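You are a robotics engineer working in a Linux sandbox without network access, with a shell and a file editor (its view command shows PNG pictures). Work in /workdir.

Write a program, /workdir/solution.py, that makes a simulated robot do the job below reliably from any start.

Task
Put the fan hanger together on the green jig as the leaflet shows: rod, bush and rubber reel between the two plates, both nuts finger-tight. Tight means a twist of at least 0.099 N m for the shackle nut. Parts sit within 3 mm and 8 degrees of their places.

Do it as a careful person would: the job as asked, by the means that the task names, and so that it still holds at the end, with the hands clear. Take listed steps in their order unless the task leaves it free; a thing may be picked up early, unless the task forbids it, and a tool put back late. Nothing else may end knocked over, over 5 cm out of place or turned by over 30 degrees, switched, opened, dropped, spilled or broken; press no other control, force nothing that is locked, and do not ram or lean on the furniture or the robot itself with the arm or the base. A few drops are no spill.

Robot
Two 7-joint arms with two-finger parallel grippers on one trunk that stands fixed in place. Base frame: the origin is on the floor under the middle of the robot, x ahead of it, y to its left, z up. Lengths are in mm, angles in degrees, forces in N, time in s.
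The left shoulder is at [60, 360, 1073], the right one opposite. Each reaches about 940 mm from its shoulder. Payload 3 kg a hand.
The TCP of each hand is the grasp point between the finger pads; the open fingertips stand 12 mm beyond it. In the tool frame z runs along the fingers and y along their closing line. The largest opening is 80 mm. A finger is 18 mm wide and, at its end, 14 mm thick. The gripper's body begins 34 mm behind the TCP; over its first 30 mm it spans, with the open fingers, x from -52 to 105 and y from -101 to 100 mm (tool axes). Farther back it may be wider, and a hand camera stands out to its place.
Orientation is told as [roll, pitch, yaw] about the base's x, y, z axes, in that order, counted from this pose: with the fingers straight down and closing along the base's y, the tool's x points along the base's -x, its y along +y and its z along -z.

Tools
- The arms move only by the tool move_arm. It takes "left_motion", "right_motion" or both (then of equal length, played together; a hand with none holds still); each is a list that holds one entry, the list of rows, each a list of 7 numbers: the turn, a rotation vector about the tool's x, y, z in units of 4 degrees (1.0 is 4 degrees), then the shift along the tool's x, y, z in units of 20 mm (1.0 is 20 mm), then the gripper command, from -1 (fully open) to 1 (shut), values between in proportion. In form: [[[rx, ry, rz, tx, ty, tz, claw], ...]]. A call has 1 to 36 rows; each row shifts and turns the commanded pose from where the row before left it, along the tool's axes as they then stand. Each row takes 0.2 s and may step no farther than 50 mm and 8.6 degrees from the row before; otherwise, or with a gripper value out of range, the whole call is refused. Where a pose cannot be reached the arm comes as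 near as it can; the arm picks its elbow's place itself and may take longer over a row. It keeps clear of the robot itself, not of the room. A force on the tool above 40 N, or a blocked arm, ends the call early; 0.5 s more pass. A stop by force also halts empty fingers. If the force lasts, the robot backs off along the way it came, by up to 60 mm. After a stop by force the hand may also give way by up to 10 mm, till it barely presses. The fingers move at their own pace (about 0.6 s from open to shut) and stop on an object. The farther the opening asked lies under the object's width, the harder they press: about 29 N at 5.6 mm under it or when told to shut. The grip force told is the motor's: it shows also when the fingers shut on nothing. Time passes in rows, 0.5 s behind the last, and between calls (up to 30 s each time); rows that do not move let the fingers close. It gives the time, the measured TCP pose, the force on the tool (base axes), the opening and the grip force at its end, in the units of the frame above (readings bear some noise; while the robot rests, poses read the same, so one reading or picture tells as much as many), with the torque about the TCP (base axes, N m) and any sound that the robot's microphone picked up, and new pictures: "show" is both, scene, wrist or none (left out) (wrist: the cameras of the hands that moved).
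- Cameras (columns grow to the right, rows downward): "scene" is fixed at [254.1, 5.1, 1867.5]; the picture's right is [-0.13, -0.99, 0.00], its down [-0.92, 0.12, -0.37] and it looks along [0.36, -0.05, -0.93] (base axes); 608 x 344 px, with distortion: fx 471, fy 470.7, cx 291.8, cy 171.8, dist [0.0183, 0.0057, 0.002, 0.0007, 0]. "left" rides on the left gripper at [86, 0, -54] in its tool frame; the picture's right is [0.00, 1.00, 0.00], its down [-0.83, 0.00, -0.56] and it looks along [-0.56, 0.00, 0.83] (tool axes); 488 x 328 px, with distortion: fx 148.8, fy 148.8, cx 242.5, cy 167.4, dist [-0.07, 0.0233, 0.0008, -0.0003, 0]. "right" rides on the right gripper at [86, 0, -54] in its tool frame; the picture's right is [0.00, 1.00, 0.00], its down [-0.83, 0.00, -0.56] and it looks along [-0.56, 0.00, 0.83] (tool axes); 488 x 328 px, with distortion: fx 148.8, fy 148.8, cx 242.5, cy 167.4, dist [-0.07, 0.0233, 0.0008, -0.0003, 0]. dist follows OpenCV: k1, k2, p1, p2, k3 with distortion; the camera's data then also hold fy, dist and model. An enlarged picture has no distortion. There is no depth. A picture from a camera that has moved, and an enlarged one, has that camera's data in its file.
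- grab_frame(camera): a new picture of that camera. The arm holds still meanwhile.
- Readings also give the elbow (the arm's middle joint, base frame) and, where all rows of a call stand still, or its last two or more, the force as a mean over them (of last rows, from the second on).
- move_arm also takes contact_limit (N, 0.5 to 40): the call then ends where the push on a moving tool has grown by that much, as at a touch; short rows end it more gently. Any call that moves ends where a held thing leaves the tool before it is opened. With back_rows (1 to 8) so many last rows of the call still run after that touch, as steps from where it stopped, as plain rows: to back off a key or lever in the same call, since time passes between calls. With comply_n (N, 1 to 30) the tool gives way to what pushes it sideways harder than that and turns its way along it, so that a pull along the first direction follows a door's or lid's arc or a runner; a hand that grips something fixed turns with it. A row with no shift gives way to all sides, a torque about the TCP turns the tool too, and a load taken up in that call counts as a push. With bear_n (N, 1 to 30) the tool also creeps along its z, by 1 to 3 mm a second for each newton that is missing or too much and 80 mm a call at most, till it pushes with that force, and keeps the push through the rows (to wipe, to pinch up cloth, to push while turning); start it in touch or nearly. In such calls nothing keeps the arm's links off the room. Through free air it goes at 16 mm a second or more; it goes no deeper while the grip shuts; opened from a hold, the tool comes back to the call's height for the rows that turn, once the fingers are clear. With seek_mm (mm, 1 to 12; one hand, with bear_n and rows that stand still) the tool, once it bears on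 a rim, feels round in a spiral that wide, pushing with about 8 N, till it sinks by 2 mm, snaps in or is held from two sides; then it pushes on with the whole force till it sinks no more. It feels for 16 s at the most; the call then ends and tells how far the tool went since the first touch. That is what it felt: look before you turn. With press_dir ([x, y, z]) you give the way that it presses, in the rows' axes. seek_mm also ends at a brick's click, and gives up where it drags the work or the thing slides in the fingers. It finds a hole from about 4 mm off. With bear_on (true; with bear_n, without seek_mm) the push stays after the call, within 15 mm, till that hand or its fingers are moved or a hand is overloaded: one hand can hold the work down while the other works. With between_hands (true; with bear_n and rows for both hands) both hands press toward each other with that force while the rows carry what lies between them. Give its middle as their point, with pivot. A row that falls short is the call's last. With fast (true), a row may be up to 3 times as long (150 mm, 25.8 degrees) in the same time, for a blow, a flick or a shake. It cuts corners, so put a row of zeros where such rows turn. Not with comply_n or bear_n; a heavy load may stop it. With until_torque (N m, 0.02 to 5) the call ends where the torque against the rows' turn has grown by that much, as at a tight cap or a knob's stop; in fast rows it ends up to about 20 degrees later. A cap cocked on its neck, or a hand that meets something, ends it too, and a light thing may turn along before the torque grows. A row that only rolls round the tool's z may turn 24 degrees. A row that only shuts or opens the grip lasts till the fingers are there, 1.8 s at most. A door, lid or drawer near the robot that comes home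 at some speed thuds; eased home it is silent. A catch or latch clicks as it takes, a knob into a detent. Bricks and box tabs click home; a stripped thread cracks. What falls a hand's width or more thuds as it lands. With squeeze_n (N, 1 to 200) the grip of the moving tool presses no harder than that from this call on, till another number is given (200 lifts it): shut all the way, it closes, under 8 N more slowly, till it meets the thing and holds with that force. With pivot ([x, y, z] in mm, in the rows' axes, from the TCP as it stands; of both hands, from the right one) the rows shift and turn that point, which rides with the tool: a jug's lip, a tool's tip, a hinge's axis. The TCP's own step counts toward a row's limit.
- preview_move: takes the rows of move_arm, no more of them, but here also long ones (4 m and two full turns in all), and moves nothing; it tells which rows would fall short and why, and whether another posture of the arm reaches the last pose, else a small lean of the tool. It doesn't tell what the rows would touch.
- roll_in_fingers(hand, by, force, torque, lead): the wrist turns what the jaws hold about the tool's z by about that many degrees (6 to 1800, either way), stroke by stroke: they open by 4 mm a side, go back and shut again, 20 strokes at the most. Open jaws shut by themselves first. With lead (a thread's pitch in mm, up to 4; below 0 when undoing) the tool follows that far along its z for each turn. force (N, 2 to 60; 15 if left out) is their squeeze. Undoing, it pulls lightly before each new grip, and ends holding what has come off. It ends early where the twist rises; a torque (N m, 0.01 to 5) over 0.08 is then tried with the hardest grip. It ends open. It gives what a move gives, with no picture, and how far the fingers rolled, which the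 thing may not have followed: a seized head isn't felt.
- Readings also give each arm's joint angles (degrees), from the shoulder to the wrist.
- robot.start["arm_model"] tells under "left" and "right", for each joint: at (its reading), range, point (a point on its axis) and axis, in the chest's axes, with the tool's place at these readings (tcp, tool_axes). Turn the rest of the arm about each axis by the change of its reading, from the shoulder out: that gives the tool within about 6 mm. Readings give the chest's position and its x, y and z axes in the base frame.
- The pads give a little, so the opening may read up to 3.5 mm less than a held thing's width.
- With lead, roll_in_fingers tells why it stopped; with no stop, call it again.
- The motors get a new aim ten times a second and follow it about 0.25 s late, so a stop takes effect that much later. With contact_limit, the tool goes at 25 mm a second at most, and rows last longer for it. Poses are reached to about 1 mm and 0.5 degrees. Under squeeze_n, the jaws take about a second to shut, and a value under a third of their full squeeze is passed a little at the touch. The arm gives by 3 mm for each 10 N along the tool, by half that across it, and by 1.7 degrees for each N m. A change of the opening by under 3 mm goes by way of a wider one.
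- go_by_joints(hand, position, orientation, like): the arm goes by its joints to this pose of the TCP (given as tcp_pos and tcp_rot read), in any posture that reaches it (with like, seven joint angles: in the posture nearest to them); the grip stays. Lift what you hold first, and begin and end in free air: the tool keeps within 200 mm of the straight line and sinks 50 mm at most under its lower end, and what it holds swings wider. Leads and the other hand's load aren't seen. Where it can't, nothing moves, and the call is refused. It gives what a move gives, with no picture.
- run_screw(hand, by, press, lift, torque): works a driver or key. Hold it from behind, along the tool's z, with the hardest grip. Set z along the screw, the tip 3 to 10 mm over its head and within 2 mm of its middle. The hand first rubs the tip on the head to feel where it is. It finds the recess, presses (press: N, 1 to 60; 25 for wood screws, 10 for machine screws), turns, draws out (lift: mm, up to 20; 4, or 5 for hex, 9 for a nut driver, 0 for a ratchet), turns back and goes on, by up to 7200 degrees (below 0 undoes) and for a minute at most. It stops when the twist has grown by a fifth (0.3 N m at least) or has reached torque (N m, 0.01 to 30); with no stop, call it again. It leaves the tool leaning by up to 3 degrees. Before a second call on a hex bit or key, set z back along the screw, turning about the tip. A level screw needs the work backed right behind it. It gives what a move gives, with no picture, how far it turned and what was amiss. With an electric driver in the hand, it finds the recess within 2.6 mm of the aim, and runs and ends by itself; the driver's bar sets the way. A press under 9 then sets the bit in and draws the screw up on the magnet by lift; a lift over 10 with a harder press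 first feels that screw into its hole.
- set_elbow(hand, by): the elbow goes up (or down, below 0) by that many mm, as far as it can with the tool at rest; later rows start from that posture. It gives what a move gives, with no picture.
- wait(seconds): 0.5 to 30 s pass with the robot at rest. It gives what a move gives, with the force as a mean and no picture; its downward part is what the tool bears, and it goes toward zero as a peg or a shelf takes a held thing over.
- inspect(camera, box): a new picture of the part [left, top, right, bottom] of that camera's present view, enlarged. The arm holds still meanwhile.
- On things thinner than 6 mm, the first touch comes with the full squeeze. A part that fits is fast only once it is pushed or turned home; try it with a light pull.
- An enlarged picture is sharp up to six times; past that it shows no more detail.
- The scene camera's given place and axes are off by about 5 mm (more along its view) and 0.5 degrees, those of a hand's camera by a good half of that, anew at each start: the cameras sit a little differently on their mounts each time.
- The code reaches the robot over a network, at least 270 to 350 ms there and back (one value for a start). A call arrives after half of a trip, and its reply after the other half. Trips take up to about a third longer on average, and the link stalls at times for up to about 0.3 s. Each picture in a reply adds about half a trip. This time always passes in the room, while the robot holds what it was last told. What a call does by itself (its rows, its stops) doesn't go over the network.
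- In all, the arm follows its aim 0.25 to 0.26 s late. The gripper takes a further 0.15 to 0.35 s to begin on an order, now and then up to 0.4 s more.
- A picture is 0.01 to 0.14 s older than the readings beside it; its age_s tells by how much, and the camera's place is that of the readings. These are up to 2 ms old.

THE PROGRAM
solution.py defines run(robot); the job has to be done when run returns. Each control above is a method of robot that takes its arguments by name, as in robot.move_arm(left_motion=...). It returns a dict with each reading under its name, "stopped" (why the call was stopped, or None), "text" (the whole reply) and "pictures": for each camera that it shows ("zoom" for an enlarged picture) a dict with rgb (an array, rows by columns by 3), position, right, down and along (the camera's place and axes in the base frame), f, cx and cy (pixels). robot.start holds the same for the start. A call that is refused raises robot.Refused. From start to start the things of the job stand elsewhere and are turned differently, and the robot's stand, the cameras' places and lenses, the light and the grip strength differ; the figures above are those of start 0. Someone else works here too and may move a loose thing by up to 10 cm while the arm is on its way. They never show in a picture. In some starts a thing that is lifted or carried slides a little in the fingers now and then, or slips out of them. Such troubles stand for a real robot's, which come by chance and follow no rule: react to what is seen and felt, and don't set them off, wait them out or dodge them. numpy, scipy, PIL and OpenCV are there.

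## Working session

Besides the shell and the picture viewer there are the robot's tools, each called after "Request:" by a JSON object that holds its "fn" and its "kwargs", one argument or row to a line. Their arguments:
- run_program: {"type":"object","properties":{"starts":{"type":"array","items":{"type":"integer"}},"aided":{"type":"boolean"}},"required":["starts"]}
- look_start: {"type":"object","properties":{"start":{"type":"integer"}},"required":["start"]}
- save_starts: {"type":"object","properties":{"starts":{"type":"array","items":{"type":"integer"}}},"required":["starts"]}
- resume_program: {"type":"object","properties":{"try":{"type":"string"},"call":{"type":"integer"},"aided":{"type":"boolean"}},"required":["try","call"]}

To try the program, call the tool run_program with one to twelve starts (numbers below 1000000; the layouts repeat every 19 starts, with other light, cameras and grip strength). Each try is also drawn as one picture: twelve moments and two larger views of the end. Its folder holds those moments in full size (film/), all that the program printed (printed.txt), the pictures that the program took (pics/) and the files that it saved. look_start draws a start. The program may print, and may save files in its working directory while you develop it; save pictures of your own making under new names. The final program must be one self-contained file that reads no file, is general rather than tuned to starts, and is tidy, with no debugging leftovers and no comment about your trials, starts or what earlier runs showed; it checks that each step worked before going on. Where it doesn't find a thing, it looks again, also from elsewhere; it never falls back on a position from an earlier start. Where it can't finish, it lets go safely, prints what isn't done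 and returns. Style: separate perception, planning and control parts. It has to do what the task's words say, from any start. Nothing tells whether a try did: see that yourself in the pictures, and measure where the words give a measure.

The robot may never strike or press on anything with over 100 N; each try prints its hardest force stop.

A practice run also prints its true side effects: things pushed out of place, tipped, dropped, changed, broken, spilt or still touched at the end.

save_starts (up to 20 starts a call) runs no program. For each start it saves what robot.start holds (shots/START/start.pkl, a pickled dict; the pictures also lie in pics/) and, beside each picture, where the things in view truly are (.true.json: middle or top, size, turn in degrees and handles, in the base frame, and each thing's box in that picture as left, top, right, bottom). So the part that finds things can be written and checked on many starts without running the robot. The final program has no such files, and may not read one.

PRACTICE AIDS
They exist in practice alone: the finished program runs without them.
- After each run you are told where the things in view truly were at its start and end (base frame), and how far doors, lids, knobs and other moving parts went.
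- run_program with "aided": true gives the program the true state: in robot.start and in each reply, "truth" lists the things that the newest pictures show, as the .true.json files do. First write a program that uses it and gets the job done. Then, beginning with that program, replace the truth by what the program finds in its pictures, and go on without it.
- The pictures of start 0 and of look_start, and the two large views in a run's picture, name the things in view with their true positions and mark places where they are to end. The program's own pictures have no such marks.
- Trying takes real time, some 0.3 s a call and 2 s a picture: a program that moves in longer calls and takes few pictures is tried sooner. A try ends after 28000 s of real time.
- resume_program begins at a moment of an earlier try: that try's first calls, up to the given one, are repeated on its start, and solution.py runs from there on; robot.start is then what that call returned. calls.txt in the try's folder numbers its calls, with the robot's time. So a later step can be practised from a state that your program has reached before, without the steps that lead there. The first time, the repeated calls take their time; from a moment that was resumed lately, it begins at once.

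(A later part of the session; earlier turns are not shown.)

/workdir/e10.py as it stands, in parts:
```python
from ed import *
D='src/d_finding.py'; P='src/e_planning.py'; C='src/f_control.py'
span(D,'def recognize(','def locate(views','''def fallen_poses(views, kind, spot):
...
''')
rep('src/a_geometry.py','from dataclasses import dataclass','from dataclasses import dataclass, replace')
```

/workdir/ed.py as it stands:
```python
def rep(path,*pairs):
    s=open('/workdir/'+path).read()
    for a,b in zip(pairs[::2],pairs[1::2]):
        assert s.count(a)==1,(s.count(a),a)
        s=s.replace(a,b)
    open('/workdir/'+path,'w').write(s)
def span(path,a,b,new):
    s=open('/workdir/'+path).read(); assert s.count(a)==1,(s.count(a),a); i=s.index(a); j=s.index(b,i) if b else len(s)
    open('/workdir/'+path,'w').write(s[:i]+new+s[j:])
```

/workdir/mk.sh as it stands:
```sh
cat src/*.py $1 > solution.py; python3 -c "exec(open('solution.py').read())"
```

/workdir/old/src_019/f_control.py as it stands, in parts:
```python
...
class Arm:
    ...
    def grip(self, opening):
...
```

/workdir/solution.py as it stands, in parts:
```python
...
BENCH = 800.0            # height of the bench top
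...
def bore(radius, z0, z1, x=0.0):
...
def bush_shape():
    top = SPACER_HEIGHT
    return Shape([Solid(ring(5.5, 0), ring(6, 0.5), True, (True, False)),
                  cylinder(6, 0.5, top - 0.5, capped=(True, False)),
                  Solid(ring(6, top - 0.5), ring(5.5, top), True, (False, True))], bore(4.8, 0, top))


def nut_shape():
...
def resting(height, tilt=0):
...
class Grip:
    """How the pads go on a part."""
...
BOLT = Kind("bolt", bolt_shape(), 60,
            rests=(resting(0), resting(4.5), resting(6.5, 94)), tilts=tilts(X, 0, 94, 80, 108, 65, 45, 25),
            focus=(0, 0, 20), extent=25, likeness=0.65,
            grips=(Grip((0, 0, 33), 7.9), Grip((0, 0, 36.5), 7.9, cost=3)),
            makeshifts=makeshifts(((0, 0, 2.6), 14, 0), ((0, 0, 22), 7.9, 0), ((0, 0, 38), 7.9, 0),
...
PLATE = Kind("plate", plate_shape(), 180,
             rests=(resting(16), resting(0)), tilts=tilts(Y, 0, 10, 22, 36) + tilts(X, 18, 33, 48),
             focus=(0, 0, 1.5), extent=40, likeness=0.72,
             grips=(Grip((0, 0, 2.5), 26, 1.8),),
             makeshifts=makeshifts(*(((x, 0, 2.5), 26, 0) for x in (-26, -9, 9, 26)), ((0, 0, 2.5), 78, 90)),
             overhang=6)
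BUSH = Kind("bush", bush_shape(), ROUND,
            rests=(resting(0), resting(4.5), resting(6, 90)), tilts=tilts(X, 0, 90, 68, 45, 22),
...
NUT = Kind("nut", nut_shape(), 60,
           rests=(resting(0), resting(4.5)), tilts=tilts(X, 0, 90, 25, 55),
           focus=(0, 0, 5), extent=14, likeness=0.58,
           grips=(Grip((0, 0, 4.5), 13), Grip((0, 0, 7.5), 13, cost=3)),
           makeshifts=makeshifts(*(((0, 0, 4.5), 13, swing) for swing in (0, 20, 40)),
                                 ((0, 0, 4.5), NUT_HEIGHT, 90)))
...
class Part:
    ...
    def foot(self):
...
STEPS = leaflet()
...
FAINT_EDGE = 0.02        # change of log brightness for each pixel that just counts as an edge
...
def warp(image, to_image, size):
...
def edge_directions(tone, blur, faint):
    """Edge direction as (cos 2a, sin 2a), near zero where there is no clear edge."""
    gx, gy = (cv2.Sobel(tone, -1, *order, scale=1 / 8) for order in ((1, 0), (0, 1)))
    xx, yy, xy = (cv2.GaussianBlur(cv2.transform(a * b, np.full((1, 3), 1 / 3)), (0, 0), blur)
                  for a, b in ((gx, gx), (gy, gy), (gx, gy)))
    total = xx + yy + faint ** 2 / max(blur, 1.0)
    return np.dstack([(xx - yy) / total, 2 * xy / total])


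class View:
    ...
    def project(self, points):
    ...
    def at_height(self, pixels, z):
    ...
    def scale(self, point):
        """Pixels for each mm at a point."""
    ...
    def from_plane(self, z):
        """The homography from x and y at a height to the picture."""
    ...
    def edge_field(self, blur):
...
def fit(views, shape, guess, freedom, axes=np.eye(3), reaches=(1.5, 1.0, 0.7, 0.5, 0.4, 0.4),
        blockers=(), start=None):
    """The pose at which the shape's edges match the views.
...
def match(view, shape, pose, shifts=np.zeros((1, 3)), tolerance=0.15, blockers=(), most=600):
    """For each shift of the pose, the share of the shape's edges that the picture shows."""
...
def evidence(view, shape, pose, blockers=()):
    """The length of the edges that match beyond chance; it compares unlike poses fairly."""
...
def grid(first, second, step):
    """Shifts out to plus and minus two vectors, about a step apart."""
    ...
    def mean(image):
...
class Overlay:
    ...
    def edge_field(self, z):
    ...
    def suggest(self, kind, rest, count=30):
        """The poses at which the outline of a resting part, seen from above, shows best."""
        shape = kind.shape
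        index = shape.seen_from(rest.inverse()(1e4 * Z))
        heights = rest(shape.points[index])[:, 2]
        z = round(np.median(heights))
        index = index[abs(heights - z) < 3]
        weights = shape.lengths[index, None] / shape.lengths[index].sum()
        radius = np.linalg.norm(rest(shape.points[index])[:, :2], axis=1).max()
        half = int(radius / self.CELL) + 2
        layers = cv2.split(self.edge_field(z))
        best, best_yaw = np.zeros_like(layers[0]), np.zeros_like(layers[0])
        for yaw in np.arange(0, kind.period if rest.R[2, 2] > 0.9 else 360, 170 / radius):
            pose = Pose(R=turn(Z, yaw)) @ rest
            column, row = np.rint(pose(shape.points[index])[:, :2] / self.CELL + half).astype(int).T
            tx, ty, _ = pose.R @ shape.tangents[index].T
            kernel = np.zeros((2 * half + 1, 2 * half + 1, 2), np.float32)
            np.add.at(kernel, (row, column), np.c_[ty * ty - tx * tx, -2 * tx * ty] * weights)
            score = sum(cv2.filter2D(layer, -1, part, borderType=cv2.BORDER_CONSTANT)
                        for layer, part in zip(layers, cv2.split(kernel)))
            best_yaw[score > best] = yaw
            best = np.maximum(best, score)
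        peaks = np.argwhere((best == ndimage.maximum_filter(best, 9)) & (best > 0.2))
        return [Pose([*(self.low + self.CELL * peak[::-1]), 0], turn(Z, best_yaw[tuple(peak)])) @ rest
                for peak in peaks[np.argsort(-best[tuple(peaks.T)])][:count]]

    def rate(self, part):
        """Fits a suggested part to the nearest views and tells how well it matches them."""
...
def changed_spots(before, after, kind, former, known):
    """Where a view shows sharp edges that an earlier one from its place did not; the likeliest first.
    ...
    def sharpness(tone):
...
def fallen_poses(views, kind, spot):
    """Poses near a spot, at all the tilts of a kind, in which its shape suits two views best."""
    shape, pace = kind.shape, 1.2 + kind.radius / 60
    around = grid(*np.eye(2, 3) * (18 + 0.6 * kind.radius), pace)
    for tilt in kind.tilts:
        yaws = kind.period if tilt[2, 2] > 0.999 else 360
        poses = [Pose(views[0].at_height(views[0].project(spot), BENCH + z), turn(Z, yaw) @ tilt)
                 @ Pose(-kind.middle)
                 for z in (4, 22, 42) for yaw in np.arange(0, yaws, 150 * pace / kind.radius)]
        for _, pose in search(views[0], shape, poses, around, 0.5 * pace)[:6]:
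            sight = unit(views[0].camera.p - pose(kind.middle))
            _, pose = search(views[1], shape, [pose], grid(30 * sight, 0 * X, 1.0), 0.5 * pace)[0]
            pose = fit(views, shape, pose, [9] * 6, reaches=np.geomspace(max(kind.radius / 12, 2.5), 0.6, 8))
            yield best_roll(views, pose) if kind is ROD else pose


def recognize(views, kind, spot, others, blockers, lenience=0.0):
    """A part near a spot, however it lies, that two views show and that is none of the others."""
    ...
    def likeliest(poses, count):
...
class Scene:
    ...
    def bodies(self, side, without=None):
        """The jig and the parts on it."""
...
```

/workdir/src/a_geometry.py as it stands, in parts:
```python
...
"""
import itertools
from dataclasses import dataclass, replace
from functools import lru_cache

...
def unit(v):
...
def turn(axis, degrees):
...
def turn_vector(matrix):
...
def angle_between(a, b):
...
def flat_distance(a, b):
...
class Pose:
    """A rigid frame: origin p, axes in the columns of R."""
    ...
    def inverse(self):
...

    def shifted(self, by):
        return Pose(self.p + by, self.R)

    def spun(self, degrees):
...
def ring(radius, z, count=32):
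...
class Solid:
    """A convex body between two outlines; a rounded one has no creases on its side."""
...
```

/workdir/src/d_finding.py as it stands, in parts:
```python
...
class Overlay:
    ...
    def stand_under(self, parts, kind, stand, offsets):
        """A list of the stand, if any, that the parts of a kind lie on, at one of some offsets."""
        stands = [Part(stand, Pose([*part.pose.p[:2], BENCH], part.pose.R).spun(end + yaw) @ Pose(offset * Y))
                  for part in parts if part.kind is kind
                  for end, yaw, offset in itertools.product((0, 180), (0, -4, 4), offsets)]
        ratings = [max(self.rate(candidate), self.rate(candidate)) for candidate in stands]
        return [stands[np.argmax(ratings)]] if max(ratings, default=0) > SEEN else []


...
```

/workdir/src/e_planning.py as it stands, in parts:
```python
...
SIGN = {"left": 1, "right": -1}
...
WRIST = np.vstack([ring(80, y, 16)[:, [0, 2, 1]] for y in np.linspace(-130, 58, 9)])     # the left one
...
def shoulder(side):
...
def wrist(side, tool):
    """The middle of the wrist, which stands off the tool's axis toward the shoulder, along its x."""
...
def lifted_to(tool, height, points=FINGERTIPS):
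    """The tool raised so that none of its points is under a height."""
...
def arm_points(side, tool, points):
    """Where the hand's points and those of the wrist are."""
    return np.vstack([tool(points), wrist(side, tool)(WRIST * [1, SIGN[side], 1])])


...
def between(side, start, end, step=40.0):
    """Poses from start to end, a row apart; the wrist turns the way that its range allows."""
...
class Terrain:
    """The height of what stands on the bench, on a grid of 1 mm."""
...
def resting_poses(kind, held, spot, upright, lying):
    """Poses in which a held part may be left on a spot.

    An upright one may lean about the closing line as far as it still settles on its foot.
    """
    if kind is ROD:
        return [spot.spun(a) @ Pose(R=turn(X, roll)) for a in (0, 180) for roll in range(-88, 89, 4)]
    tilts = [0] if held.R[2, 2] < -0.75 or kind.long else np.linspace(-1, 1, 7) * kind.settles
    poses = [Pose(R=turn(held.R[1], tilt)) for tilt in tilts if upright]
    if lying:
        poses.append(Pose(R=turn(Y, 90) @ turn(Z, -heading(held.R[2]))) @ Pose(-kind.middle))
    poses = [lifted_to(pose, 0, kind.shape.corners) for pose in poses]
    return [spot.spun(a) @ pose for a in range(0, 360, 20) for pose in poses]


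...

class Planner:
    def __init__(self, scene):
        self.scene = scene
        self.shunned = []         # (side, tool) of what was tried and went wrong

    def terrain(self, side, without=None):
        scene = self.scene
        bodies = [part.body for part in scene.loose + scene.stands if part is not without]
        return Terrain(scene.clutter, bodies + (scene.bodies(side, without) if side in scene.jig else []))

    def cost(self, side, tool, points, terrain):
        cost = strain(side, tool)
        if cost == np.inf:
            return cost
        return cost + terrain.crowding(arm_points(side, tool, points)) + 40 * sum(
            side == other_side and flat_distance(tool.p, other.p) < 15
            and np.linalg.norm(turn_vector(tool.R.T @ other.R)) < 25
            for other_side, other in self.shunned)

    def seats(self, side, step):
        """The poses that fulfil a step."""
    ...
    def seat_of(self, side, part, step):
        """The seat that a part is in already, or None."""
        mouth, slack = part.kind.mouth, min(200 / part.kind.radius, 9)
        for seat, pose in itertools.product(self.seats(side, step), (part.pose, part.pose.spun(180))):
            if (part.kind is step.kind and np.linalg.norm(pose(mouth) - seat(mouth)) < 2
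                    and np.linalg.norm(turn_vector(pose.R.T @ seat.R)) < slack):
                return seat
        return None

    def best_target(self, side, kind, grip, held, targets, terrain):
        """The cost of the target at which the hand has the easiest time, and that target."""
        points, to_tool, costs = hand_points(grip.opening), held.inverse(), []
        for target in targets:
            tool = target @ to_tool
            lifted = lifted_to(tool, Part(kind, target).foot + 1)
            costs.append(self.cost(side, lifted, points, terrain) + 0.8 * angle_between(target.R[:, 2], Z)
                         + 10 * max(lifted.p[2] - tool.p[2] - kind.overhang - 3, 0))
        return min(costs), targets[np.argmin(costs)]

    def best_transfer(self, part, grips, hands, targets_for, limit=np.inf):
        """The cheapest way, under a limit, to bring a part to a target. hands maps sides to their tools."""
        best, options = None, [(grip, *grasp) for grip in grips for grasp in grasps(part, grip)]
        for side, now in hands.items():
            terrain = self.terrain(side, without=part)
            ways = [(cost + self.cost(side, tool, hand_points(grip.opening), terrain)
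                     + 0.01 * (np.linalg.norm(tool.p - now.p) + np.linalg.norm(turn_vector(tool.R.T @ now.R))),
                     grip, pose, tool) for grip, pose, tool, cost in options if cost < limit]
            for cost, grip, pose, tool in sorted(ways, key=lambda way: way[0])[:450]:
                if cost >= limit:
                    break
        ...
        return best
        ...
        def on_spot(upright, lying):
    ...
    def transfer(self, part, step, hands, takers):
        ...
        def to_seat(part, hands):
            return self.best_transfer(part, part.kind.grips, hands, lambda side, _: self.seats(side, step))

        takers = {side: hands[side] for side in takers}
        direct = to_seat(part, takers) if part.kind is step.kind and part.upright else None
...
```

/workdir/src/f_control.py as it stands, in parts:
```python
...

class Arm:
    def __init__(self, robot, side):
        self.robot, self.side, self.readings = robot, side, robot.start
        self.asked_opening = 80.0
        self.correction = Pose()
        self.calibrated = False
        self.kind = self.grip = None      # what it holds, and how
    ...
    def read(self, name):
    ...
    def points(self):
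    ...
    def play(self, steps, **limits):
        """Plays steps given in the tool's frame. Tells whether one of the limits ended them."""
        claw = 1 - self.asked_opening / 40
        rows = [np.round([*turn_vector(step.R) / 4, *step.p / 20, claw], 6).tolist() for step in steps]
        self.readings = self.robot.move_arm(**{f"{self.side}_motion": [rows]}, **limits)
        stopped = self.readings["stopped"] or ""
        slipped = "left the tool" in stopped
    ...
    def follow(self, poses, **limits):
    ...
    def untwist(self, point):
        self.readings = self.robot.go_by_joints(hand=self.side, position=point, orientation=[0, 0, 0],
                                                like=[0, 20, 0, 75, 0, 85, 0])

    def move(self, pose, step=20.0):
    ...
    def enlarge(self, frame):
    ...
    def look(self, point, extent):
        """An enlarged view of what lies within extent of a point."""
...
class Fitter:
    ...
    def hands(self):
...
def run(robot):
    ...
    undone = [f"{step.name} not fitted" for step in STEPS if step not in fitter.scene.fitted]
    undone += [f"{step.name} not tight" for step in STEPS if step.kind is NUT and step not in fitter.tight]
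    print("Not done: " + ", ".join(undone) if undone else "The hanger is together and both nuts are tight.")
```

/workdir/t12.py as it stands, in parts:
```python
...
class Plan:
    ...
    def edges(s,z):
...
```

```bash
cd /workdir; cat > wrap.py <<'EOF'
import glob
F={f[4]:f for f in glob.glob('old/src_024/../../src/*.py')} if 0 else {f.split('/')[-1][0]:f.split('/')[-1] for f in glob.glob('old/src_024/*.py')}
L={k:open('old/src_024/'+f).read().split('\n') for k,f in F.items()}
edits={}
def E(k,n,new,count=1): edits[(k,n)]=(new.strip('\n').split('\n'),count)
E('b',70,'''
                  Solid(ring(6, top - 0.5), ring(5.5, top), True, (False, True))],
                 bore(4.8, 0, top))''')
E('b',114,'''
    return tuple(Grip(hold, width, play=min(2.2, 40 - width / 2), cost=15 + abs(slide) + swing / 4,
                      swing=swing, slide=slide)''')
E('b',153,'''
            rests=(resting(0), resting(4.5), resting(6.5, 94)),
            tilts=tilts(X, 0, 94, 80, 108, 65, 45, 25),''')
E('b',163,'''
             makeshifts=makeshifts(*(((x, 0, 2.5), 26, 0) for x in (-26, -9, 9, 26)),
                                   ((0, 0, 2.5), 78, 90)),''')
E('b',223,'''
        """The part with either end as its top, where both are alike and that end is not down."""''')
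E('b',227,'''
        return sorted((end for end in (self, over) if end.tilt < 110), key=lambda end: end.tilt)''')
E('c',174,'''
    field = view.edge_field(tolerance * view.scale(points.mean(0)))
    seen = cv2.remap(field, u / w, v / w, cv2.INTER_LINEAR)''')
E('d',9,'''
    for over_red, over_blue in ((1.12, 1.12), (1.04, 1.12), (0.95, 1.12), (1.04, 1), (0.97, 1.02)):
        greenish = (green > over_red * red) & (green > over_blue * blue) & (green > 30)
        labels, _ = ndimage.label(greenish, np.ones((3, 3)))''',3)
E('d',118,'''
        return [Pose([*(self.low + self.CELL * peak[::-1]), 0], turn(Z, best_yaw[tuple(peak)]))
                @ rest for peak in peaks[np.argsort(-best[tuple(peaks.T)])][:count]]''',2)
E('d',147,'''
        feet = [Pose([*part.pose.p[:2], BENCH], part.pose.R) for part in parts if part.kind is kind]
        stands = [Part(stand, foot.spun(end + yaw) @ Pose(offset * Y)) for foot in feet
                  for end, yaw, offset in itertools.product((0, 180), (0, -4, 4), offsets)]
        ratings = [max(self.rate(candidate) for _ in range(2)) for candidate in stands]''',4)
E('d',165,'''
    """Where a view shows sharp edges that an earlier one from its place did not, the best first.''')
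E('d',170,'''
        gx, gy = (cv2.Sobel(tone, -1, *order, scale=1 / 8) for order in ((1, 0), (0, 1)))
        return np.sqrt((gx ** 2 + gy ** 2).mean(2))''')
E('d',172,'''
    to_before = before.from_plane(BENCH + 5) @ np.linalg.inv(after.from_plane(BENCH + 5))
    then = warp(before.tone, to_before, after.size)''')
E('d',176,'''
            outline = cv2.convexHull(np.int32(after.project(pose(shape.corners))))
            cv2.fillConvexPoly(weights, outline, weight)
    gain = sharpness(after.tone) - 1.3 * cv2.dilate(sharpness(then), None) - FAINT_EDGE
    fresh = np.clip(gain, 0, 0.1) * cv2.erode(weights, np.ones((9, 9)), borderValue=0)
    size = kind.radius * after.scale(after.at_height(after.centre, BENCH))
    fresh = size ** 2 * cv2.GaussianBlur(fresh, (0, 0), size / 2, borderType=cv2.BORDER_CONSTANT)''',5)
E('d',188,'''
    around = grid(*np.eye(2, 3) * (18 + 0.6 * kind.radius), pace)
    reaches = np.geomspace(max(kind.radius / 12, 2.5), 0.6, 8)''')
E('d',197,'''
            pose = fit(views, shape, pose, [9] * 6, reaches=reaches)''')
E('d',208,'''
        facing = max(abs(unit(view.camera.p - part.middle) @ part.pose.R[:, 2]) for view in views)
        edge_on = kind is PLATE and facing < 0.17
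        return BENCH - 6 < part.foot < BENCH + 58 and shown > 0.5 * whole and not (taken or edge_on)

    def support(part):
        return sum(evidence(view, *part.body, blockers) for view in views)''',3)
E('d',214,'''
        return sorted(parts, key=support, reverse=True)[:count]''')
E('d',217,'''
    spins = (-20, 0, 20) if kind.period == 60 else (0,)
    nudged = [pose.nudged([0, 0, z, 0, 0, spin])
              for pose, z, spin in itertools.product(rough, (-1.2, 0, 1.2), spins)]
    polished = [fit(views, kind.shape, pose, [9] * 6, reaches=[0.9] * 5, blockers=blockers)
                for pose in nudged]
    for part in likeliest(rough + polished, 1):
        likeness = np.mean([match(view, *part.body, blockers=blockers) for view in views])
        if likeness > kind.likeness - lenience:''',5)
E('d',315,'''
            mistakes = sum(other.kind is part.kind and other.upright == part.upright
                           and flat_distance(other.middle, part.middle) < 6
                           for other in self.mistaken)
            return taken + afloat + 0.12 * mistakes''',3)
E('e',11,'''
LEFT_WRIST = np.vstack([ring(80, y, 16)[:, [0, 2, 1]] for y in np.linspace(-130, 58, 9)])''')
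E('e',18,'''
    """Fingers down and turned by yaw; a lean lifts the camera, a bank one of the fingers."""''')
E('e',31,'''
    """The middle of the wrist. It stands off the tool's axis toward the shoulder, along its x."""''')
E('e',108,'''
        cells = np.clip(np.rint(points[:, :2] - self.CORNER), 0, self.SIZE - 1)
        return tuple(cells.astype(np.int32).T)''')
E('e',161,'''
        return [spot.spun(a) @ Pose(R=turn(X, roll))
                for a in (0, 180) for roll in range(-88, 89, 4)]''')
E('e',195,'''
        if side in scene.jig:
            bodies += scene.bodies(side, without)
        return Terrain(scene.clutter, bodies)''')
E('e',213,'''
        poses = part.pose, part.pose.spun(180)
        for seat, pose in itertools.product(self.seats(side, step), poses):''')
E('e',225,'''
            costs.append(self.cost(side, lifted, points, terrain)
                         + 0.8 * angle_between(target.R[:, 2], Z)''')
E('e',230,'''
        """The cheapest way, under a limit, to bring a part to a target.

        hands maps the sides to the poses of their tools.
        """''')
E('e',248,'''
        """A bare place that both hands reach, not far off the part's way; or the rod's cradle."""''')
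E('e',254,'''
        seen = cv2.morphologyEx(np.uint8(terrain.heights > 0), cv2.MORPH_CLOSE, np.ones((25, 25)))''')
E('e',257,'''
        far = np.max([np.linalg.norm((spots - shoulder(side))[:, :2], axis=1) for side in SIGN], 0)
        cells = terrain.cells(spots)
        tallest_nearby = cv2.dilate(terrain.heights, np.ones((181, 181)))[cells]
        cost = (np.linalg.norm(spots - part.middle, axis=1) + np.linalg.norm(spots - goal, axis=1)
                + 30 * np.maximum(max(42, part.kind.radius + 10) - room[cells], 0)
                + 30 * np.maximum(far - 780, 0) + 3 * np.maximum(tallest_nearby - BENCH - 45, 0))''',5)
E('e',265,'''
        """How one of the takers brings a part to a spot, upright if it can; or None."""''')
E('e',270,'''
        targets = on_spot(True, lies and not part.parked)
        relay = self.best_transfer(part, kind.grips, takers, targets, limit)''')
E('e',273,'''
            targets = on_spot(not lies, lies)
            relay = self.best_transfer(part, kind.makeshifts, takers, targets, limit) or relay''')
E('e',277,'''
        """How one of the takers brings a part to a step's place or to a free spot; or None."""''')
E('e',279,'''
            return self.best_transfer(part, part.kind.grips, hands,
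                                      lambda side, _: self.seats(side, step))''')
E('e',305,'''
        pivots = None, start.p, end.p, middle, middle - 100 * X, middle - 200 * X
        for extra, pivot in itertools.product((0, 50, 120, 200), pivots):''',2)
E('f',53,'''
        rows = [np.round([*turn_vector(step.R) / 4, *step.p / 20, claw], 6).tolist()
                for step in steps]''')
E('f',75,'''
        tool = self.tool
        return np.linalg.norm(tool.p - pose.p) < 9 and angle_between(tool.R[:, 1], pose.R[:, 1]) < 4''')
E('f',82,'''
        self.readings = self.robot.go_by_joints(
            hand=self.side, position=point, orientation=[0, 0, 0], like=[0, 20, 0, 75, 0, 85, 0])''',2)
E('f',91,'''
        poses = between(self.side, self.tool, pose, step)
        return self.follow(poses, contact_limit=limit, comply_n=4)''')
E('f',116,'''
        share = 2 * extent * picture["f"] / max(local[2], 30) / size[1]
        half = size / 2 * np.clip(share, 1 / 6, 0.9)''')
E('f',150,'''
        """Goes to a pose. A twisted arm is set right on high; with a load, only if it must be."""''')
E('f',184,'''
                return min(bars, key=lambda bar: sum(flat_distance(bar.p, b.p) for b in bars))''')
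E('f',193,'''
        along = min((-26, 30, 90, 150), key=lambda x:
                    x + 8 * max(flat_distance(jig(x * X), shoulder(arm.side)) - 795, 0))''',2)
E('f',202,'''
                arm.correction, arm.calibrated = correction, True
                self.scene.jig[arm.side] = measured''')
E('f',240,'''
        """Looks for a stray part where the bench has changed since it was new, and at places."""''')
E('f',249,'''
            view = arm.enlarge(self.FRAME)
            for spot in changed_spots(station.view, view, kind, scene.laid_out, others) + places:''')
E('f',261,'''
                pair = [view, arm.look(spot, extent)]
                part = recognize(pair, kind, spot, others, blockers, lenience)''')
E('f',267,'''
        """The transfer of a part that has fallen on a step's place, or else of the step's part."""''')
E('f',372,'''
            part.pose = lifted_to(Pose([*target.p[:2], 0], righted), BENCH, arm.kind.shape.corners)''')
E('f',501,'''
        """Turns the tool clockwise about a nut, sinking. Tells whether the twist got that high."""''')
E('f',504,'''
        row = grip.inverse() @ along @ grip
        return any(self.arm.play([row] * min(count - done, 36), until_torque=twist)''')
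E('f',585,'''
        """Leaves the work with empty hands. What cannot be put aside is lowered where it is."""''')
E('f',607,'''
    undone += [f"{step.name} not tight" for step in STEPS
               if step.kind is NUT and step not in fitter.tight]
    if undone:
        print("Not done: " + ", ".join(undone))
    else:
        print("The hanger is together and both nuts are tight.")''',2)
for (k,n),(new,count) in sorted(edits.items(),reverse=True): L[k][n-1:n-1+count]=new
for k,f in F.items(): open('src/'+f,'w').write('\n'.join(L[k]))
from ed import *
rep('src/e_planning.py','(WRIST * [1','(LEFT_WRIST * [1',
'''                     + 0.01 * (np.linalg.norm(tool.p - now.p) + np.linalg.norm(turn_vector(tool.R.T @ now.R))),
''','''                     + 0.01 * (np.linalg.norm(tool.p - now.p) + tool.angle_to(now)),
''','np.linalg.norm(turn_vector(tool.R.T @ other.R)) < 25','tool.angle_to(other) < 25','np.linalg.norm(turn_vector(pose.R.T @ seat.R)) < slack','pose.angle_to(seat) < slack')
rep('src/a_geometry.py','''    def shifted(self, by):''','''    def angle_to(self, other):
        return np.linalg.norm(turn_vector(self.R.T @ other.R))

    def shifted(self, by):''')
rep('src/f_control.py','since it was new, and at places','since the start, and at places')
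EOF
python3 wrap.py; sh mk.sh; awk '{ if (length($0)>100) print substr(FILENAME,5,1)":"FNR":"$0 }' src/*.py; diff -U1 old/sol_before_wrap.py solution.py | grep -v '^@@' | wc -l;  python3 t27.py $(cat R1.txt) > plan_after.txt 2>&1; diff plan_before.txt plan_after.txt | head -20; python3 t39.py 2>&1 | head -3; wc plan_after.txt
```

```text
329
1,5c1,5
< 017_start0 l4/0 l5/0 l29/0 l20/0 l50/38 l7/0 l26/0 l12/0 l12/0 7s [('board', 0.92), ('cradle', 0.81)]
< 017_start2 l6/0 l7/0 l28/0 r17/0 r7/0 l7/0 l27/0 l14/0 l18/0 7s [('board', 0.83), ('cradle', 0.81)]
< 017_start7 lR49/-20 l4/0 l30/0 r17/0 r31/-23 l8/0 l27/0 l13/0 l12/0 10s [('board', 0.87), ('cradle', 0.81)]
< 017_start9 r6/0 l7/0 l28/0 r16/0 r5/0 l8/0 l27/0 l13/0 l20/0 8s [('board', 0.87), ('cradle', 0.83)]
< 017_start14 l6/0 l6/0 l30/0 l29/-10 rR10/0 l21/0 l27/0 l18/0 l12/0 9s [('board', 0.89), ('cradle', 0.81)]
---
> 017_start0 l4/0 l5/0 l29/0 l20/0 l50/38 l7/0 l26/0 l12/0 l12/0 6s [('board', 0.92), ('cradle', 0.81)]
> 017_start2 l6/0 l7/0 l28/0 r17/0 r7/0 l7/0 l27/0 l14/0 l18/0 9s [('board', 0.83), ('cradle', 0.81)]
> 017_start7 lR49/-20 l4/0 l30/0 r17/0 r31/-23 l8/0 l27/0 l13/0 l12/0 9s [('board', 0.87), ('cradle', 0.81)]
> 017_start9 r6/0 l7/0 l28/0 r16/0 r5/0 l8/0 l27/0 l13/0 l20/0 5s [('board', 0.87), ('cradle', 0.83)]
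> 017_start14 l6/0 l6/0 l30/0 l29/-10 rR10/0 l21/0 l27/0 l18/0 l12/0 10s [('board', 0.89), ('cradle', 0.81)]
7,8c7,8
< 018_start3 l4/0 l7/0 l28/0 r37/-20 r7/0 l7/0 l27/0 l12/0 l12/0 9s [('board', 0.84), ('cradle', 0.82)]
< 018_start4 r14/-10 l27/-23 r46/-20 r31/-10 r19/-10 r11/0 l41/-23 r20/-10 r17/0 11s [('board', 0.89), ('cradle', 0.78)]
---
> 018_start3 l4/0 l7/0 l28/0 r37/-20 r7/0 l7/0 l27/0 l12/0 l12/0 8s [('board', 0.84), ('cradle', 0.82)]
> 018_start4 r14/-10 l27/-23 r46/-20 r31/-10 r19/-10 r11/0 l41/-23 r20/-10 r17/0 7s [('board', 0.89), ('cradle', 0.78)]
93 true [(0.7900000214576721, 136), (0.7799999713897705, 133)] found [713.54 165.76 818.35] 46 [(0.7599999904632568, 129), (0.7799999713897705, 133)] 13
95 true [(0.7900000214576721, 135), (0.7699999809265137, 130)] found [713.51 165.98 818.35] 46 [(0.75, 126), (0.7799999713897705, 132)] 11
104 true [(0.7699999809265137, 131), (0.7799999713897705, 133)] found [713.14 164.17 822.14] 38 [(0.6899999976158142, 112), (0.6899999976158142, 112)] 11
  8 120 838 plan_after.txt
```

```bash
cd /workdir; python3 - <<'E'
from ed import *
rep('src/d_finding.py','''        """A list of the stand, if any, that the parts of a kind lie on, at one of some offsets."""
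''','''        """A list of the stand, if any, that the parts of a kind lie on, at one of some offsets.

        Each candidate is rated twice, as a rating also moves it toward the edges.
        """
''')
E
sh mk.sh; diff <(sed 's/ [0-9]*s / /' plan_before.txt) <(sed 's/ [0-9]*s / /' plan_after.txt) && echo same; diff -U1 old/sol_before_wrap.py solution.py | grep -v '^@@' | grep -v '^-' | sed -n 1,260p | cut -c1-104; cp solution.py old/final_A.py; md5sum solution.py
```

```text
same
+++ solution.py	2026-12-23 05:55:26.261784342 +0000
 
+    def angle_to(self, other):
+        return np.linalg.norm(turn_vector(self.R.T @ other.R))
+
     def shifted(self, by):
                   cylinder(6, 0.5, top - 0.5, capped=(True, False)),
+                  Solid(ring(6, top - 0.5), ring(5.5, top), True, (False, True))],
+                 bore(4.8, 0, top))
 
     """From (hold, width, swing): narrow grips that just get a part away from what hems it in."""
+    return tuple(Grip(hold, width, play=min(2.2, 40 - width / 2), cost=15 + abs(slide) + swing / 4,
+                      swing=swing, slide=slide)
                  for hold, width, swing in grips for slide in (0, 6, -6))
 BOLT = Kind("bolt", bolt_shape(), 60,
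+            rests=(resting(0), resting(4.5), resting(6.5, 94)),
+            tilts=tilts(X, 0, 94, 80, 108, 65, 45, 25),
             focus=(0, 0, 20), extent=25, likeness=0.65,
              grips=(Grip((0, 0, 2.5), 26, 1.8),),
+             makeshifts=makeshifts(*(((x, 0, 2.5), 26, 0) for x in (-26, -9, 9, 26)),
+                                   ((0, 0, 2.5), 78, 90)),
              overhang=6)
     def ends_up(self):
+        """The part with either end as its top, where both are alike and that end is not down."""
         if self.kind is BOLT:
         over = Part(self.kind, self.pose @ Pose(2 * self.kind.middle, turn(X, 180)), self.askew)
+        return sorted((end for end in (self, over) if end.tilt < 110), key=lambda end: end.tilt)
 
                + np.float32(to_picture @ shifts.T)[..., None])
+    field = view.edge_field(tolerance * view.scale(points.mean(0)))
+    seen = cv2.remap(field, u / w, v / w, cv2.INTER_LINEAR)
     wanted = np.c_[nx * nx - ny * ny, 2 * nx * ny] * lengths[:, None] / lengths.sum()
     red, green, blue = cv2.split(view.rgb)
+    for over_red, over_blue in ((1.12, 1.12), (1.04, 1.12), (0.95, 1.12), (1.04, 1), (0.97, 1.02)):
+        greenish = (green > over_red * red) & (green > over_blue * blue) & (green > 30)
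+        labels, _ = ndimage.label(greenish, np.ones((3, 3)))
         for label in np.flatnonzero(np.bincount(labels.ravel())[1:] > 150) + 1:
         peaks = np.argwhere((best == ndimage.maximum_filter(best, 9)) & (best > 0.2))
+        return [Pose([*(self.low + self.CELL * peak[::-1]), 0], turn(Z, best_yaw[tuple(peak)]))
+                @ rest for peak in peaks[np.argsort(-best[tuple(peaks.T)])][:count]]
 
     def stand_under(self, parts, kind, stand, offsets):
+        """A list of the stand, if any, that the parts of a kind lie on, at one of some offsets.
+
+        Each candidate is rated twice, as a rating also moves it toward the edges.
+        """
+        feet = [Pose([*part.pose.p[:2], BENCH], part.pose.R) for part in parts if part.kind is kind]
+        stands = [Part(stand, foot.spun(end + yaw) @ Pose(offset * Y)) for foot in feet
                   for end, yaw, offset in itertools.product((0, 180), (0, -4, 4), offsets)]
+        ratings = [max(self.rate(candidate) for _ in range(2)) for candidate in stands]
         return [stands[np.argmax(ratings)]] if max(ratings, default=0) > SEEN else []
 def changed_spots(before, after, kind, former, known):
+    """Where a view shows sharp edges that an earlier one from its place did not, the best first.
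 
     def sharpness(tone):
+        gx, gy = (cv2.Sobel(tone, -1, *order, scale=1 / 8) for order in ((1, 0), (0, 1)))
+        return np.sqrt((gx ** 2 + gy ** 2).mean(2))
 
+    to_before = before.from_plane(BENCH + 5) @ np.linalg.inv(after.from_plane(BENCH + 5))
+    then = warp(before.tone, to_before, after.size)
     weights = cv2.erode(np.float32(then[..., 0] > 3), np.ones((9, 9)))
         for shape, pose in (part.body for part in parts):
+            outline = cv2.convexHull(np.int32(after.project(pose(shape.corners))))
+            cv2.fillConvexPoly(weights, outline, weight)
+    gain = sharpness(after.tone) - 1.3 * cv2.dilate(sharpness(then), None) - FAINT_EDGE
+    fresh = np.clip(gain, 0, 0.1) * cv2.erode(weights, np.ones((9, 9)), borderValue=0)
     size = kind.radius * after.scale(after.at_height(after.centre, BENCH))
+    fresh = size ** 2 * cv2.GaussianBlur(fresh, (0, 0), size / 2, borderType=cv2.BORDER_CONSTANT)
     peaks = np.argwhere((fresh == ndimage.maximum_filter(fresh, int(1.5 * size))) & (fresh > 0.6))
     around = grid(*np.eye(2, 3) * (18 + 0.6 * kind.radius), pace)
+    reaches = np.geomspace(max(kind.radius / 12, 2.5), 0.6, 8)
     for tilt in kind.tilts:
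             _, pose = search(views[1], shape, [pose], grid(30 * sight, 0 * X, 1.0), 0.5 * pace)[0]
+            pose = fit(views, shape, pose, [9] * 6, reaches=reaches)
             yield best_roll(views, pose) if kind is ROD else pose
                     or kind.long and other.covers(part.middle, 0.1) for other in others)
+        facing = max(abs(unit(view.camera.p - part.middle) @ part.pose.R[:, 2]) for view in views)
+        edge_on = kind is PLATE and facing < 0.17
+        return BENCH - 6 < part.foot < BENCH + 58 and shown > 0.5 * whole and not (taken or edge_on)
+
+    def support(part):
+        return sum(evidence(view, *part.body, blockers) for view in views)
 
         parts = filter(possible, (Part(kind, pose, askew=True) for pose in poses))
+        return sorted(parts, key=support, reverse=True)[:count]
 
     rough = [part.pose for part in likeliest(fallen_poses(views, kind, spot), 4)]
+    spins = (-20, 0, 20) if kind.period == 60 else (0,)
+    nudged = [pose.nudged([0, 0, z, 0, 0, spin])
+              for pose, z, spin in itertools.product(rough, (-1.2, 0, 1.2), spins)]
+    polished = [fit(views, kind.shape, pose, [9] * 6, reaches=[0.9] * 5, blockers=blockers)
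+                for pose in nudged]
     for part in likeliest(rough + polished, 1):
+        likeness = np.mean([match(view, *part.body, blockers=blockers) for view in views])
+        if likeness > kind.likeness - lenience:
             return part.ends_up()[0]
                       and not JIG.near(self.jig[side], part.pose.p, 6))
+            mistakes = sum(other.kind is part.kind and other.upright == part.upright
+                           and flat_distance(other.middle, part.middle) < 6
+                           for other in self.mistaken)
+            return taken + afloat + 0.12 * mistakes
 
 FLANGE = -207 * Z
+LEFT_WRIST = np.vstack([ring(80, y, 16)[:, [0, 2, 1]] for y in np.linspace(-130, 58, 9)])
 CLEAR = BENCH + 64       # what is this high passes over every part
 def tool_axes(yaw, lean=0.0, bank=0.0):
+    """Fingers down and turned by yaw; a lean lifts the camera, a bank one of the fingers."""
     return turn(Z, yaw) @ turn(X, bank) @ turn(Y, lean) @ DOWN
 def wrist(side, tool):
+    """The middle of the wrist. It stands off the tool's axis toward the shoulder, along its x."""
     return (tool @ Pose(FLANGE)).spun(heading(tool.inverse()(shoulder(side)))) @ Pose(88 * X)
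     """Where the hand's points and those of the wrist are."""
+    return np.vstack([tool(points), wrist(side, tool)(LEFT_WRIST * [1, SIGN[side], 1])])
 
     def cells(self, points):
+        cells = np.clip(np.rint(points[:, :2] - self.CORNER), 0, self.SIZE - 1)
+        return tuple(cells.astype(np.int32).T)
 
     if kind is ROD:
+        return [spot.spun(a) @ Pose(R=turn(X, roll))
+                for a in (0, 180) for roll in range(-88, 89, 4)]
     tilts = [0] if held.R[2, 2] < -0.75 or kind.long else np.linspace(-1, 1, 7) * kind.settles
         bodies = [part.body for part in scene.loose + scene.stands if part is not without]
+        if side in scene.jig:
+            bodies += scene.bodies(side, without)
+        return Terrain(scene.clutter, bodies)
 
             side == other_side and flat_distance(tool.p, other.p) < 15
+            and tool.angle_to(other) < 25
             for other_side, other in self.shunned)
         mouth, slack = part.kind.mouth, min(200 / part.kind.radius, 9)
+        poses = part.pose, part.pose.spun(180)
+        for seat, pose in itertools.product(self.seats(side, step), poses):
             if (part.kind is step.kind and np.linalg.norm(pose(mouth) - seat(mouth)) < 2
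+                    and pose.angle_to(seat) < slack):
                 return seat
             lifted = lifted_to(tool, Part(kind, target).foot + 1)
+            costs.append(self.cost(side, lifted, points, terrain)
+                         + 0.8 * angle_between(target.R[:, 2], Z)
                          + 10 * max(lifted.p[2] - tool.p[2] - kind.overhang - 3, 0))
     def best_transfer(self, part, grips, hands, targets_for, limit=np.inf):
+        """The cheapest way, under a limit, to bring a part to a target.
+
+        hands maps the sides to the poses of their tools.
+        """
         best, options = None, [(grip, *grasp) for grip in grips for grasp in grasps(part, grip)]
             ways = [(cost + self.cost(side, tool, hand_points(grip.opening), terrain)
+                     + 0.01 * (np.linalg.norm(tool.p - now.p) + tool.angle_to(now)),
                      grip, pose, tool) for grip, pose, tool, cost in options if cost < limit]
     def free_spot(self, part, goal):
+        """A bare place that both hands reach, not far off the part's way; or the rod's cradle."""
         scene = self.scene
         terrain = Terrain(scene.surface, [(shape, pose.shifted(10 * Z)) for shape, pose in bodies])
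+        seen = cv2.morphologyEx(np.uint8(terrain.heights > 0), cv2.MORPH_CLOSE, np.ones((25, 25)))
         room = cv2.distanceTransform(seen * (terrain.heights < BENCH + 8), cv2.DIST_L2, 5)
         spots = lattice(300, 900, -400, 400, BENCH, BENCH, 8)
+        far = np.max([np.linalg.norm((spots - shoulder(side))[:, :2], axis=1) for side in SIGN], 0)
         cells = terrain.cells(spots)
+        tallest_nearby = cv2.dilate(terrain.heights, np.ones((181, 181)))[cells]
         cost = (np.linalg.norm(spots - part.middle, axis=1) + np.linalg.norm(spots - goal, axis=1)
+                + 30 * np.maximum(max(42, part.kind.radius + 10) - room[cells], 0)
+                + 30 * np.maximum(far - 780, 0) + 3 * np.maximum(tallest_nearby - BENCH - 45, 0))
         return Pose(spots[cost.argmin()])
     def relay(self, part, spot, takers, limit):
+        """How one of the takers brings a part to a spot, upright if it can; or None."""
         def on_spot(upright, lying):
         kind, lies = part.kind, not (part.upright or part.kind.long)
+        targets = on_spot(True, lies and not part.parked)
+        relay = self.best_transfer(part, kind.grips, takers, targets, limit)
         limit = min(limit, cost_of(relay))
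         if limit > 2 * RELAY_COST and not (relay and part.parked):
+            targets = on_spot(not lies, lies)
+            relay = self.best_transfer(part, kind.makeshifts, takers, targets, limit) or relay
         return relay and replace(relay, direct=False)
     def transfer(self, part, step, hands, takers):
+        """How one of the takers brings a part to a step's place or to a free spot; or None."""
         def to_seat(part, hands):
+            return self.best_transfer(part, part.kind.grips, hands,
+                                      lambda side, _: self.seats(side, step))
 
         middle = (start.p + end.p) / 2
+        pivots = None, start.p, end.p, middle, middle - 100 * X, middle - 200 * X
+        for extra, pivot in itertools.product((0, 50, 120, 200), pivots):
             first, last = (lifted_to(pose, CLEAR + extra, points) for pose in (start, end))
         claw = 1 - self.asked_opening / 40
+        rows = [np.round([*turn_vector(step.R) / 4, *step.p / 20, claw], 6).tolist()
+                for step in steps]
         self.readings = self.robot.move_arm(**{f"{self.side}_motion": [rows]}, **limits)
     def is_at(self, pose):
+        tool = self.tool
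+        return np.linalg.norm(tool.p - pose.p) < 9 and angle_between(tool.R[:, 1], pose.R[:, 1]) < 4
 
     def untwist(self, point):
+        self.readings = self.robot.go_by_joints(
+            hand=self.side, position=point, orientation=[0, 0, 0], like=[0, 20, 0, 75, 0, 85, 0])
 
         """Moves slowly, exactly and yielding sideways. Tells whether it touched something."""
+        poses = between(self.side, self.tool, pose, step)
+        return self.follow(poses, contact_limit=limit, comply_n=4)
 
         size = np.array(np.shape(picture["rgb"])[1::-1])
+        share = 2 * extent * picture["f"] / max(local[2], 30) / size[1]
+        half = size / 2 * np.clip(share, 1 / 6, 0.9)
         middle = np.clip(middle, half, size - half)
     def travel(self, pose):
+        """Goes to a pose. A twisted arm is set right on high; with a load, only if it must be."""
         def drive(goal):
             if bars:
+                return min(bars, key=lambda bar: sum(flat_distance(bar.p, b.p) for b in bars))
             arm = self.use("left" if y > 0 else "right")
         arm = self.arm
+        along = min((-26, 30, 90, 150), key=lambda x:
+                    x + 8 * max(flat_distance(jig(x * X), shoulder(arm.side)) - 795, 0))
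         views = []
             if min(match(view, JIG, measured)[0] for view in views) > 0.7:
+                arm.correction, arm.calibrated = correction, True
+                self.scene.jig[arm.side] = measured
                 return
     def look_for(self, kind, places, lenience=0.0):
+        """Looks for a stray part where the bench has changed since the start, and at places."""
         scene, side, examined = self.scene, self.arm.side, []
             others, spots = scene.loose + scene.assembly(arm.side), []
+            view = arm.enlarge(self.FRAME)
+            for spot in changed_spots(station.view, view, kind, scene.laid_out, others) + places:
                 if sum(flat_distance(spot, other) < 14 for other in examined + 2 * spots) < 2:
             for spot, view in zip(spots, views):
+                pair = [view, arm.look(spot, extent)]
+                part = recognize(pair, kind, spot, others, blockers, lenience)
                 if part:
     def plan(self, step):
+        """The transfer of a part that has fallen on a step's place, or else of the step's part."""
         def wanted():
             righted = turn(unit(np.cross(target.R[:, 2], Z)), part.tilt) @ target.R
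+            part.pose = lifted_to(Pose([*target.p[:2], 0], righted), BENCH, arm.kind.shape.corners)
             part.askew = False
     def screw(self, grip, foot, degrees, sink, pace, twist):
+        """Turns the tool clockwise about a nut, sinking. Tells whether the twist got that high."""
         count = int(abs(degrees) / pace) + 1
         along = Pose(foot - sink / count * Z, turn(Z, -degrees / count)) @ Pose(-foot)
+        row = grip.inverse() @ along @ grip
+        return any(self.arm.play([row] * min(count - done, 36), until_torque=twist)
                    for done in range(0, count, 36))
     def withdraw(self):
+        """Leaves the work with empty hands. What cannot be put aside is lowered where it is."""
         arm = self.arm
     undone = [f"{step.name} not fitted" for step in STEPS if step not in fitter.scene.fitted]
+    undone += [f"{step.name} not tight" for step in STEPS
+               if step.kind is NUT and step not in fitter.tight]
+    if undone:
+        print("Not done: " + ", ".join(undone))
+    else:
+        print("The hanger is together and both nuts are tight.")
ada49e9c82fa011f71a798c8689f87a6  solution.py
```

```bash
cd /workdir; python3 - <<'E'
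from ed import *
rep('src/f_control.py','''        self.readings = self.robot.go_by_joints(
            hand=self.side, position=point, orientation=[0, 0, 0], like=[0, 20, 0, 75, 0, 85, 0])
''','''        """Takes the usual posture with the fingers down at a point, if there is a way to."""
        with suppress(self.robot.Refused):
            self.readings = self.robot.go_by_joints(hand=self.side, position=point,
                                                    orientation=[0, 0, 0], like=self.POSTURE)
''','''class Arm:
''','''class Arm:
    """One arm with its gripper and camera, and what it holds."""

    POSTURE = [0, 20, 0, 75, 0, 85, 0]

''')
rep('src/a_geometry.py','import itertools\n','import itertools\nfrom contextlib import suppress\n')
rep('src/e_planning.py','class Planner:\n','class Planner:\n    """Chooses hands, grasps, free spots and routes by what is known of the scene."""\n\n')
E
sh mk.sh; cp solution.py old/final_A.py; md5sum solution.py
```

```text
418043de98f04c81ab881b8d6feae033  solution.py
```

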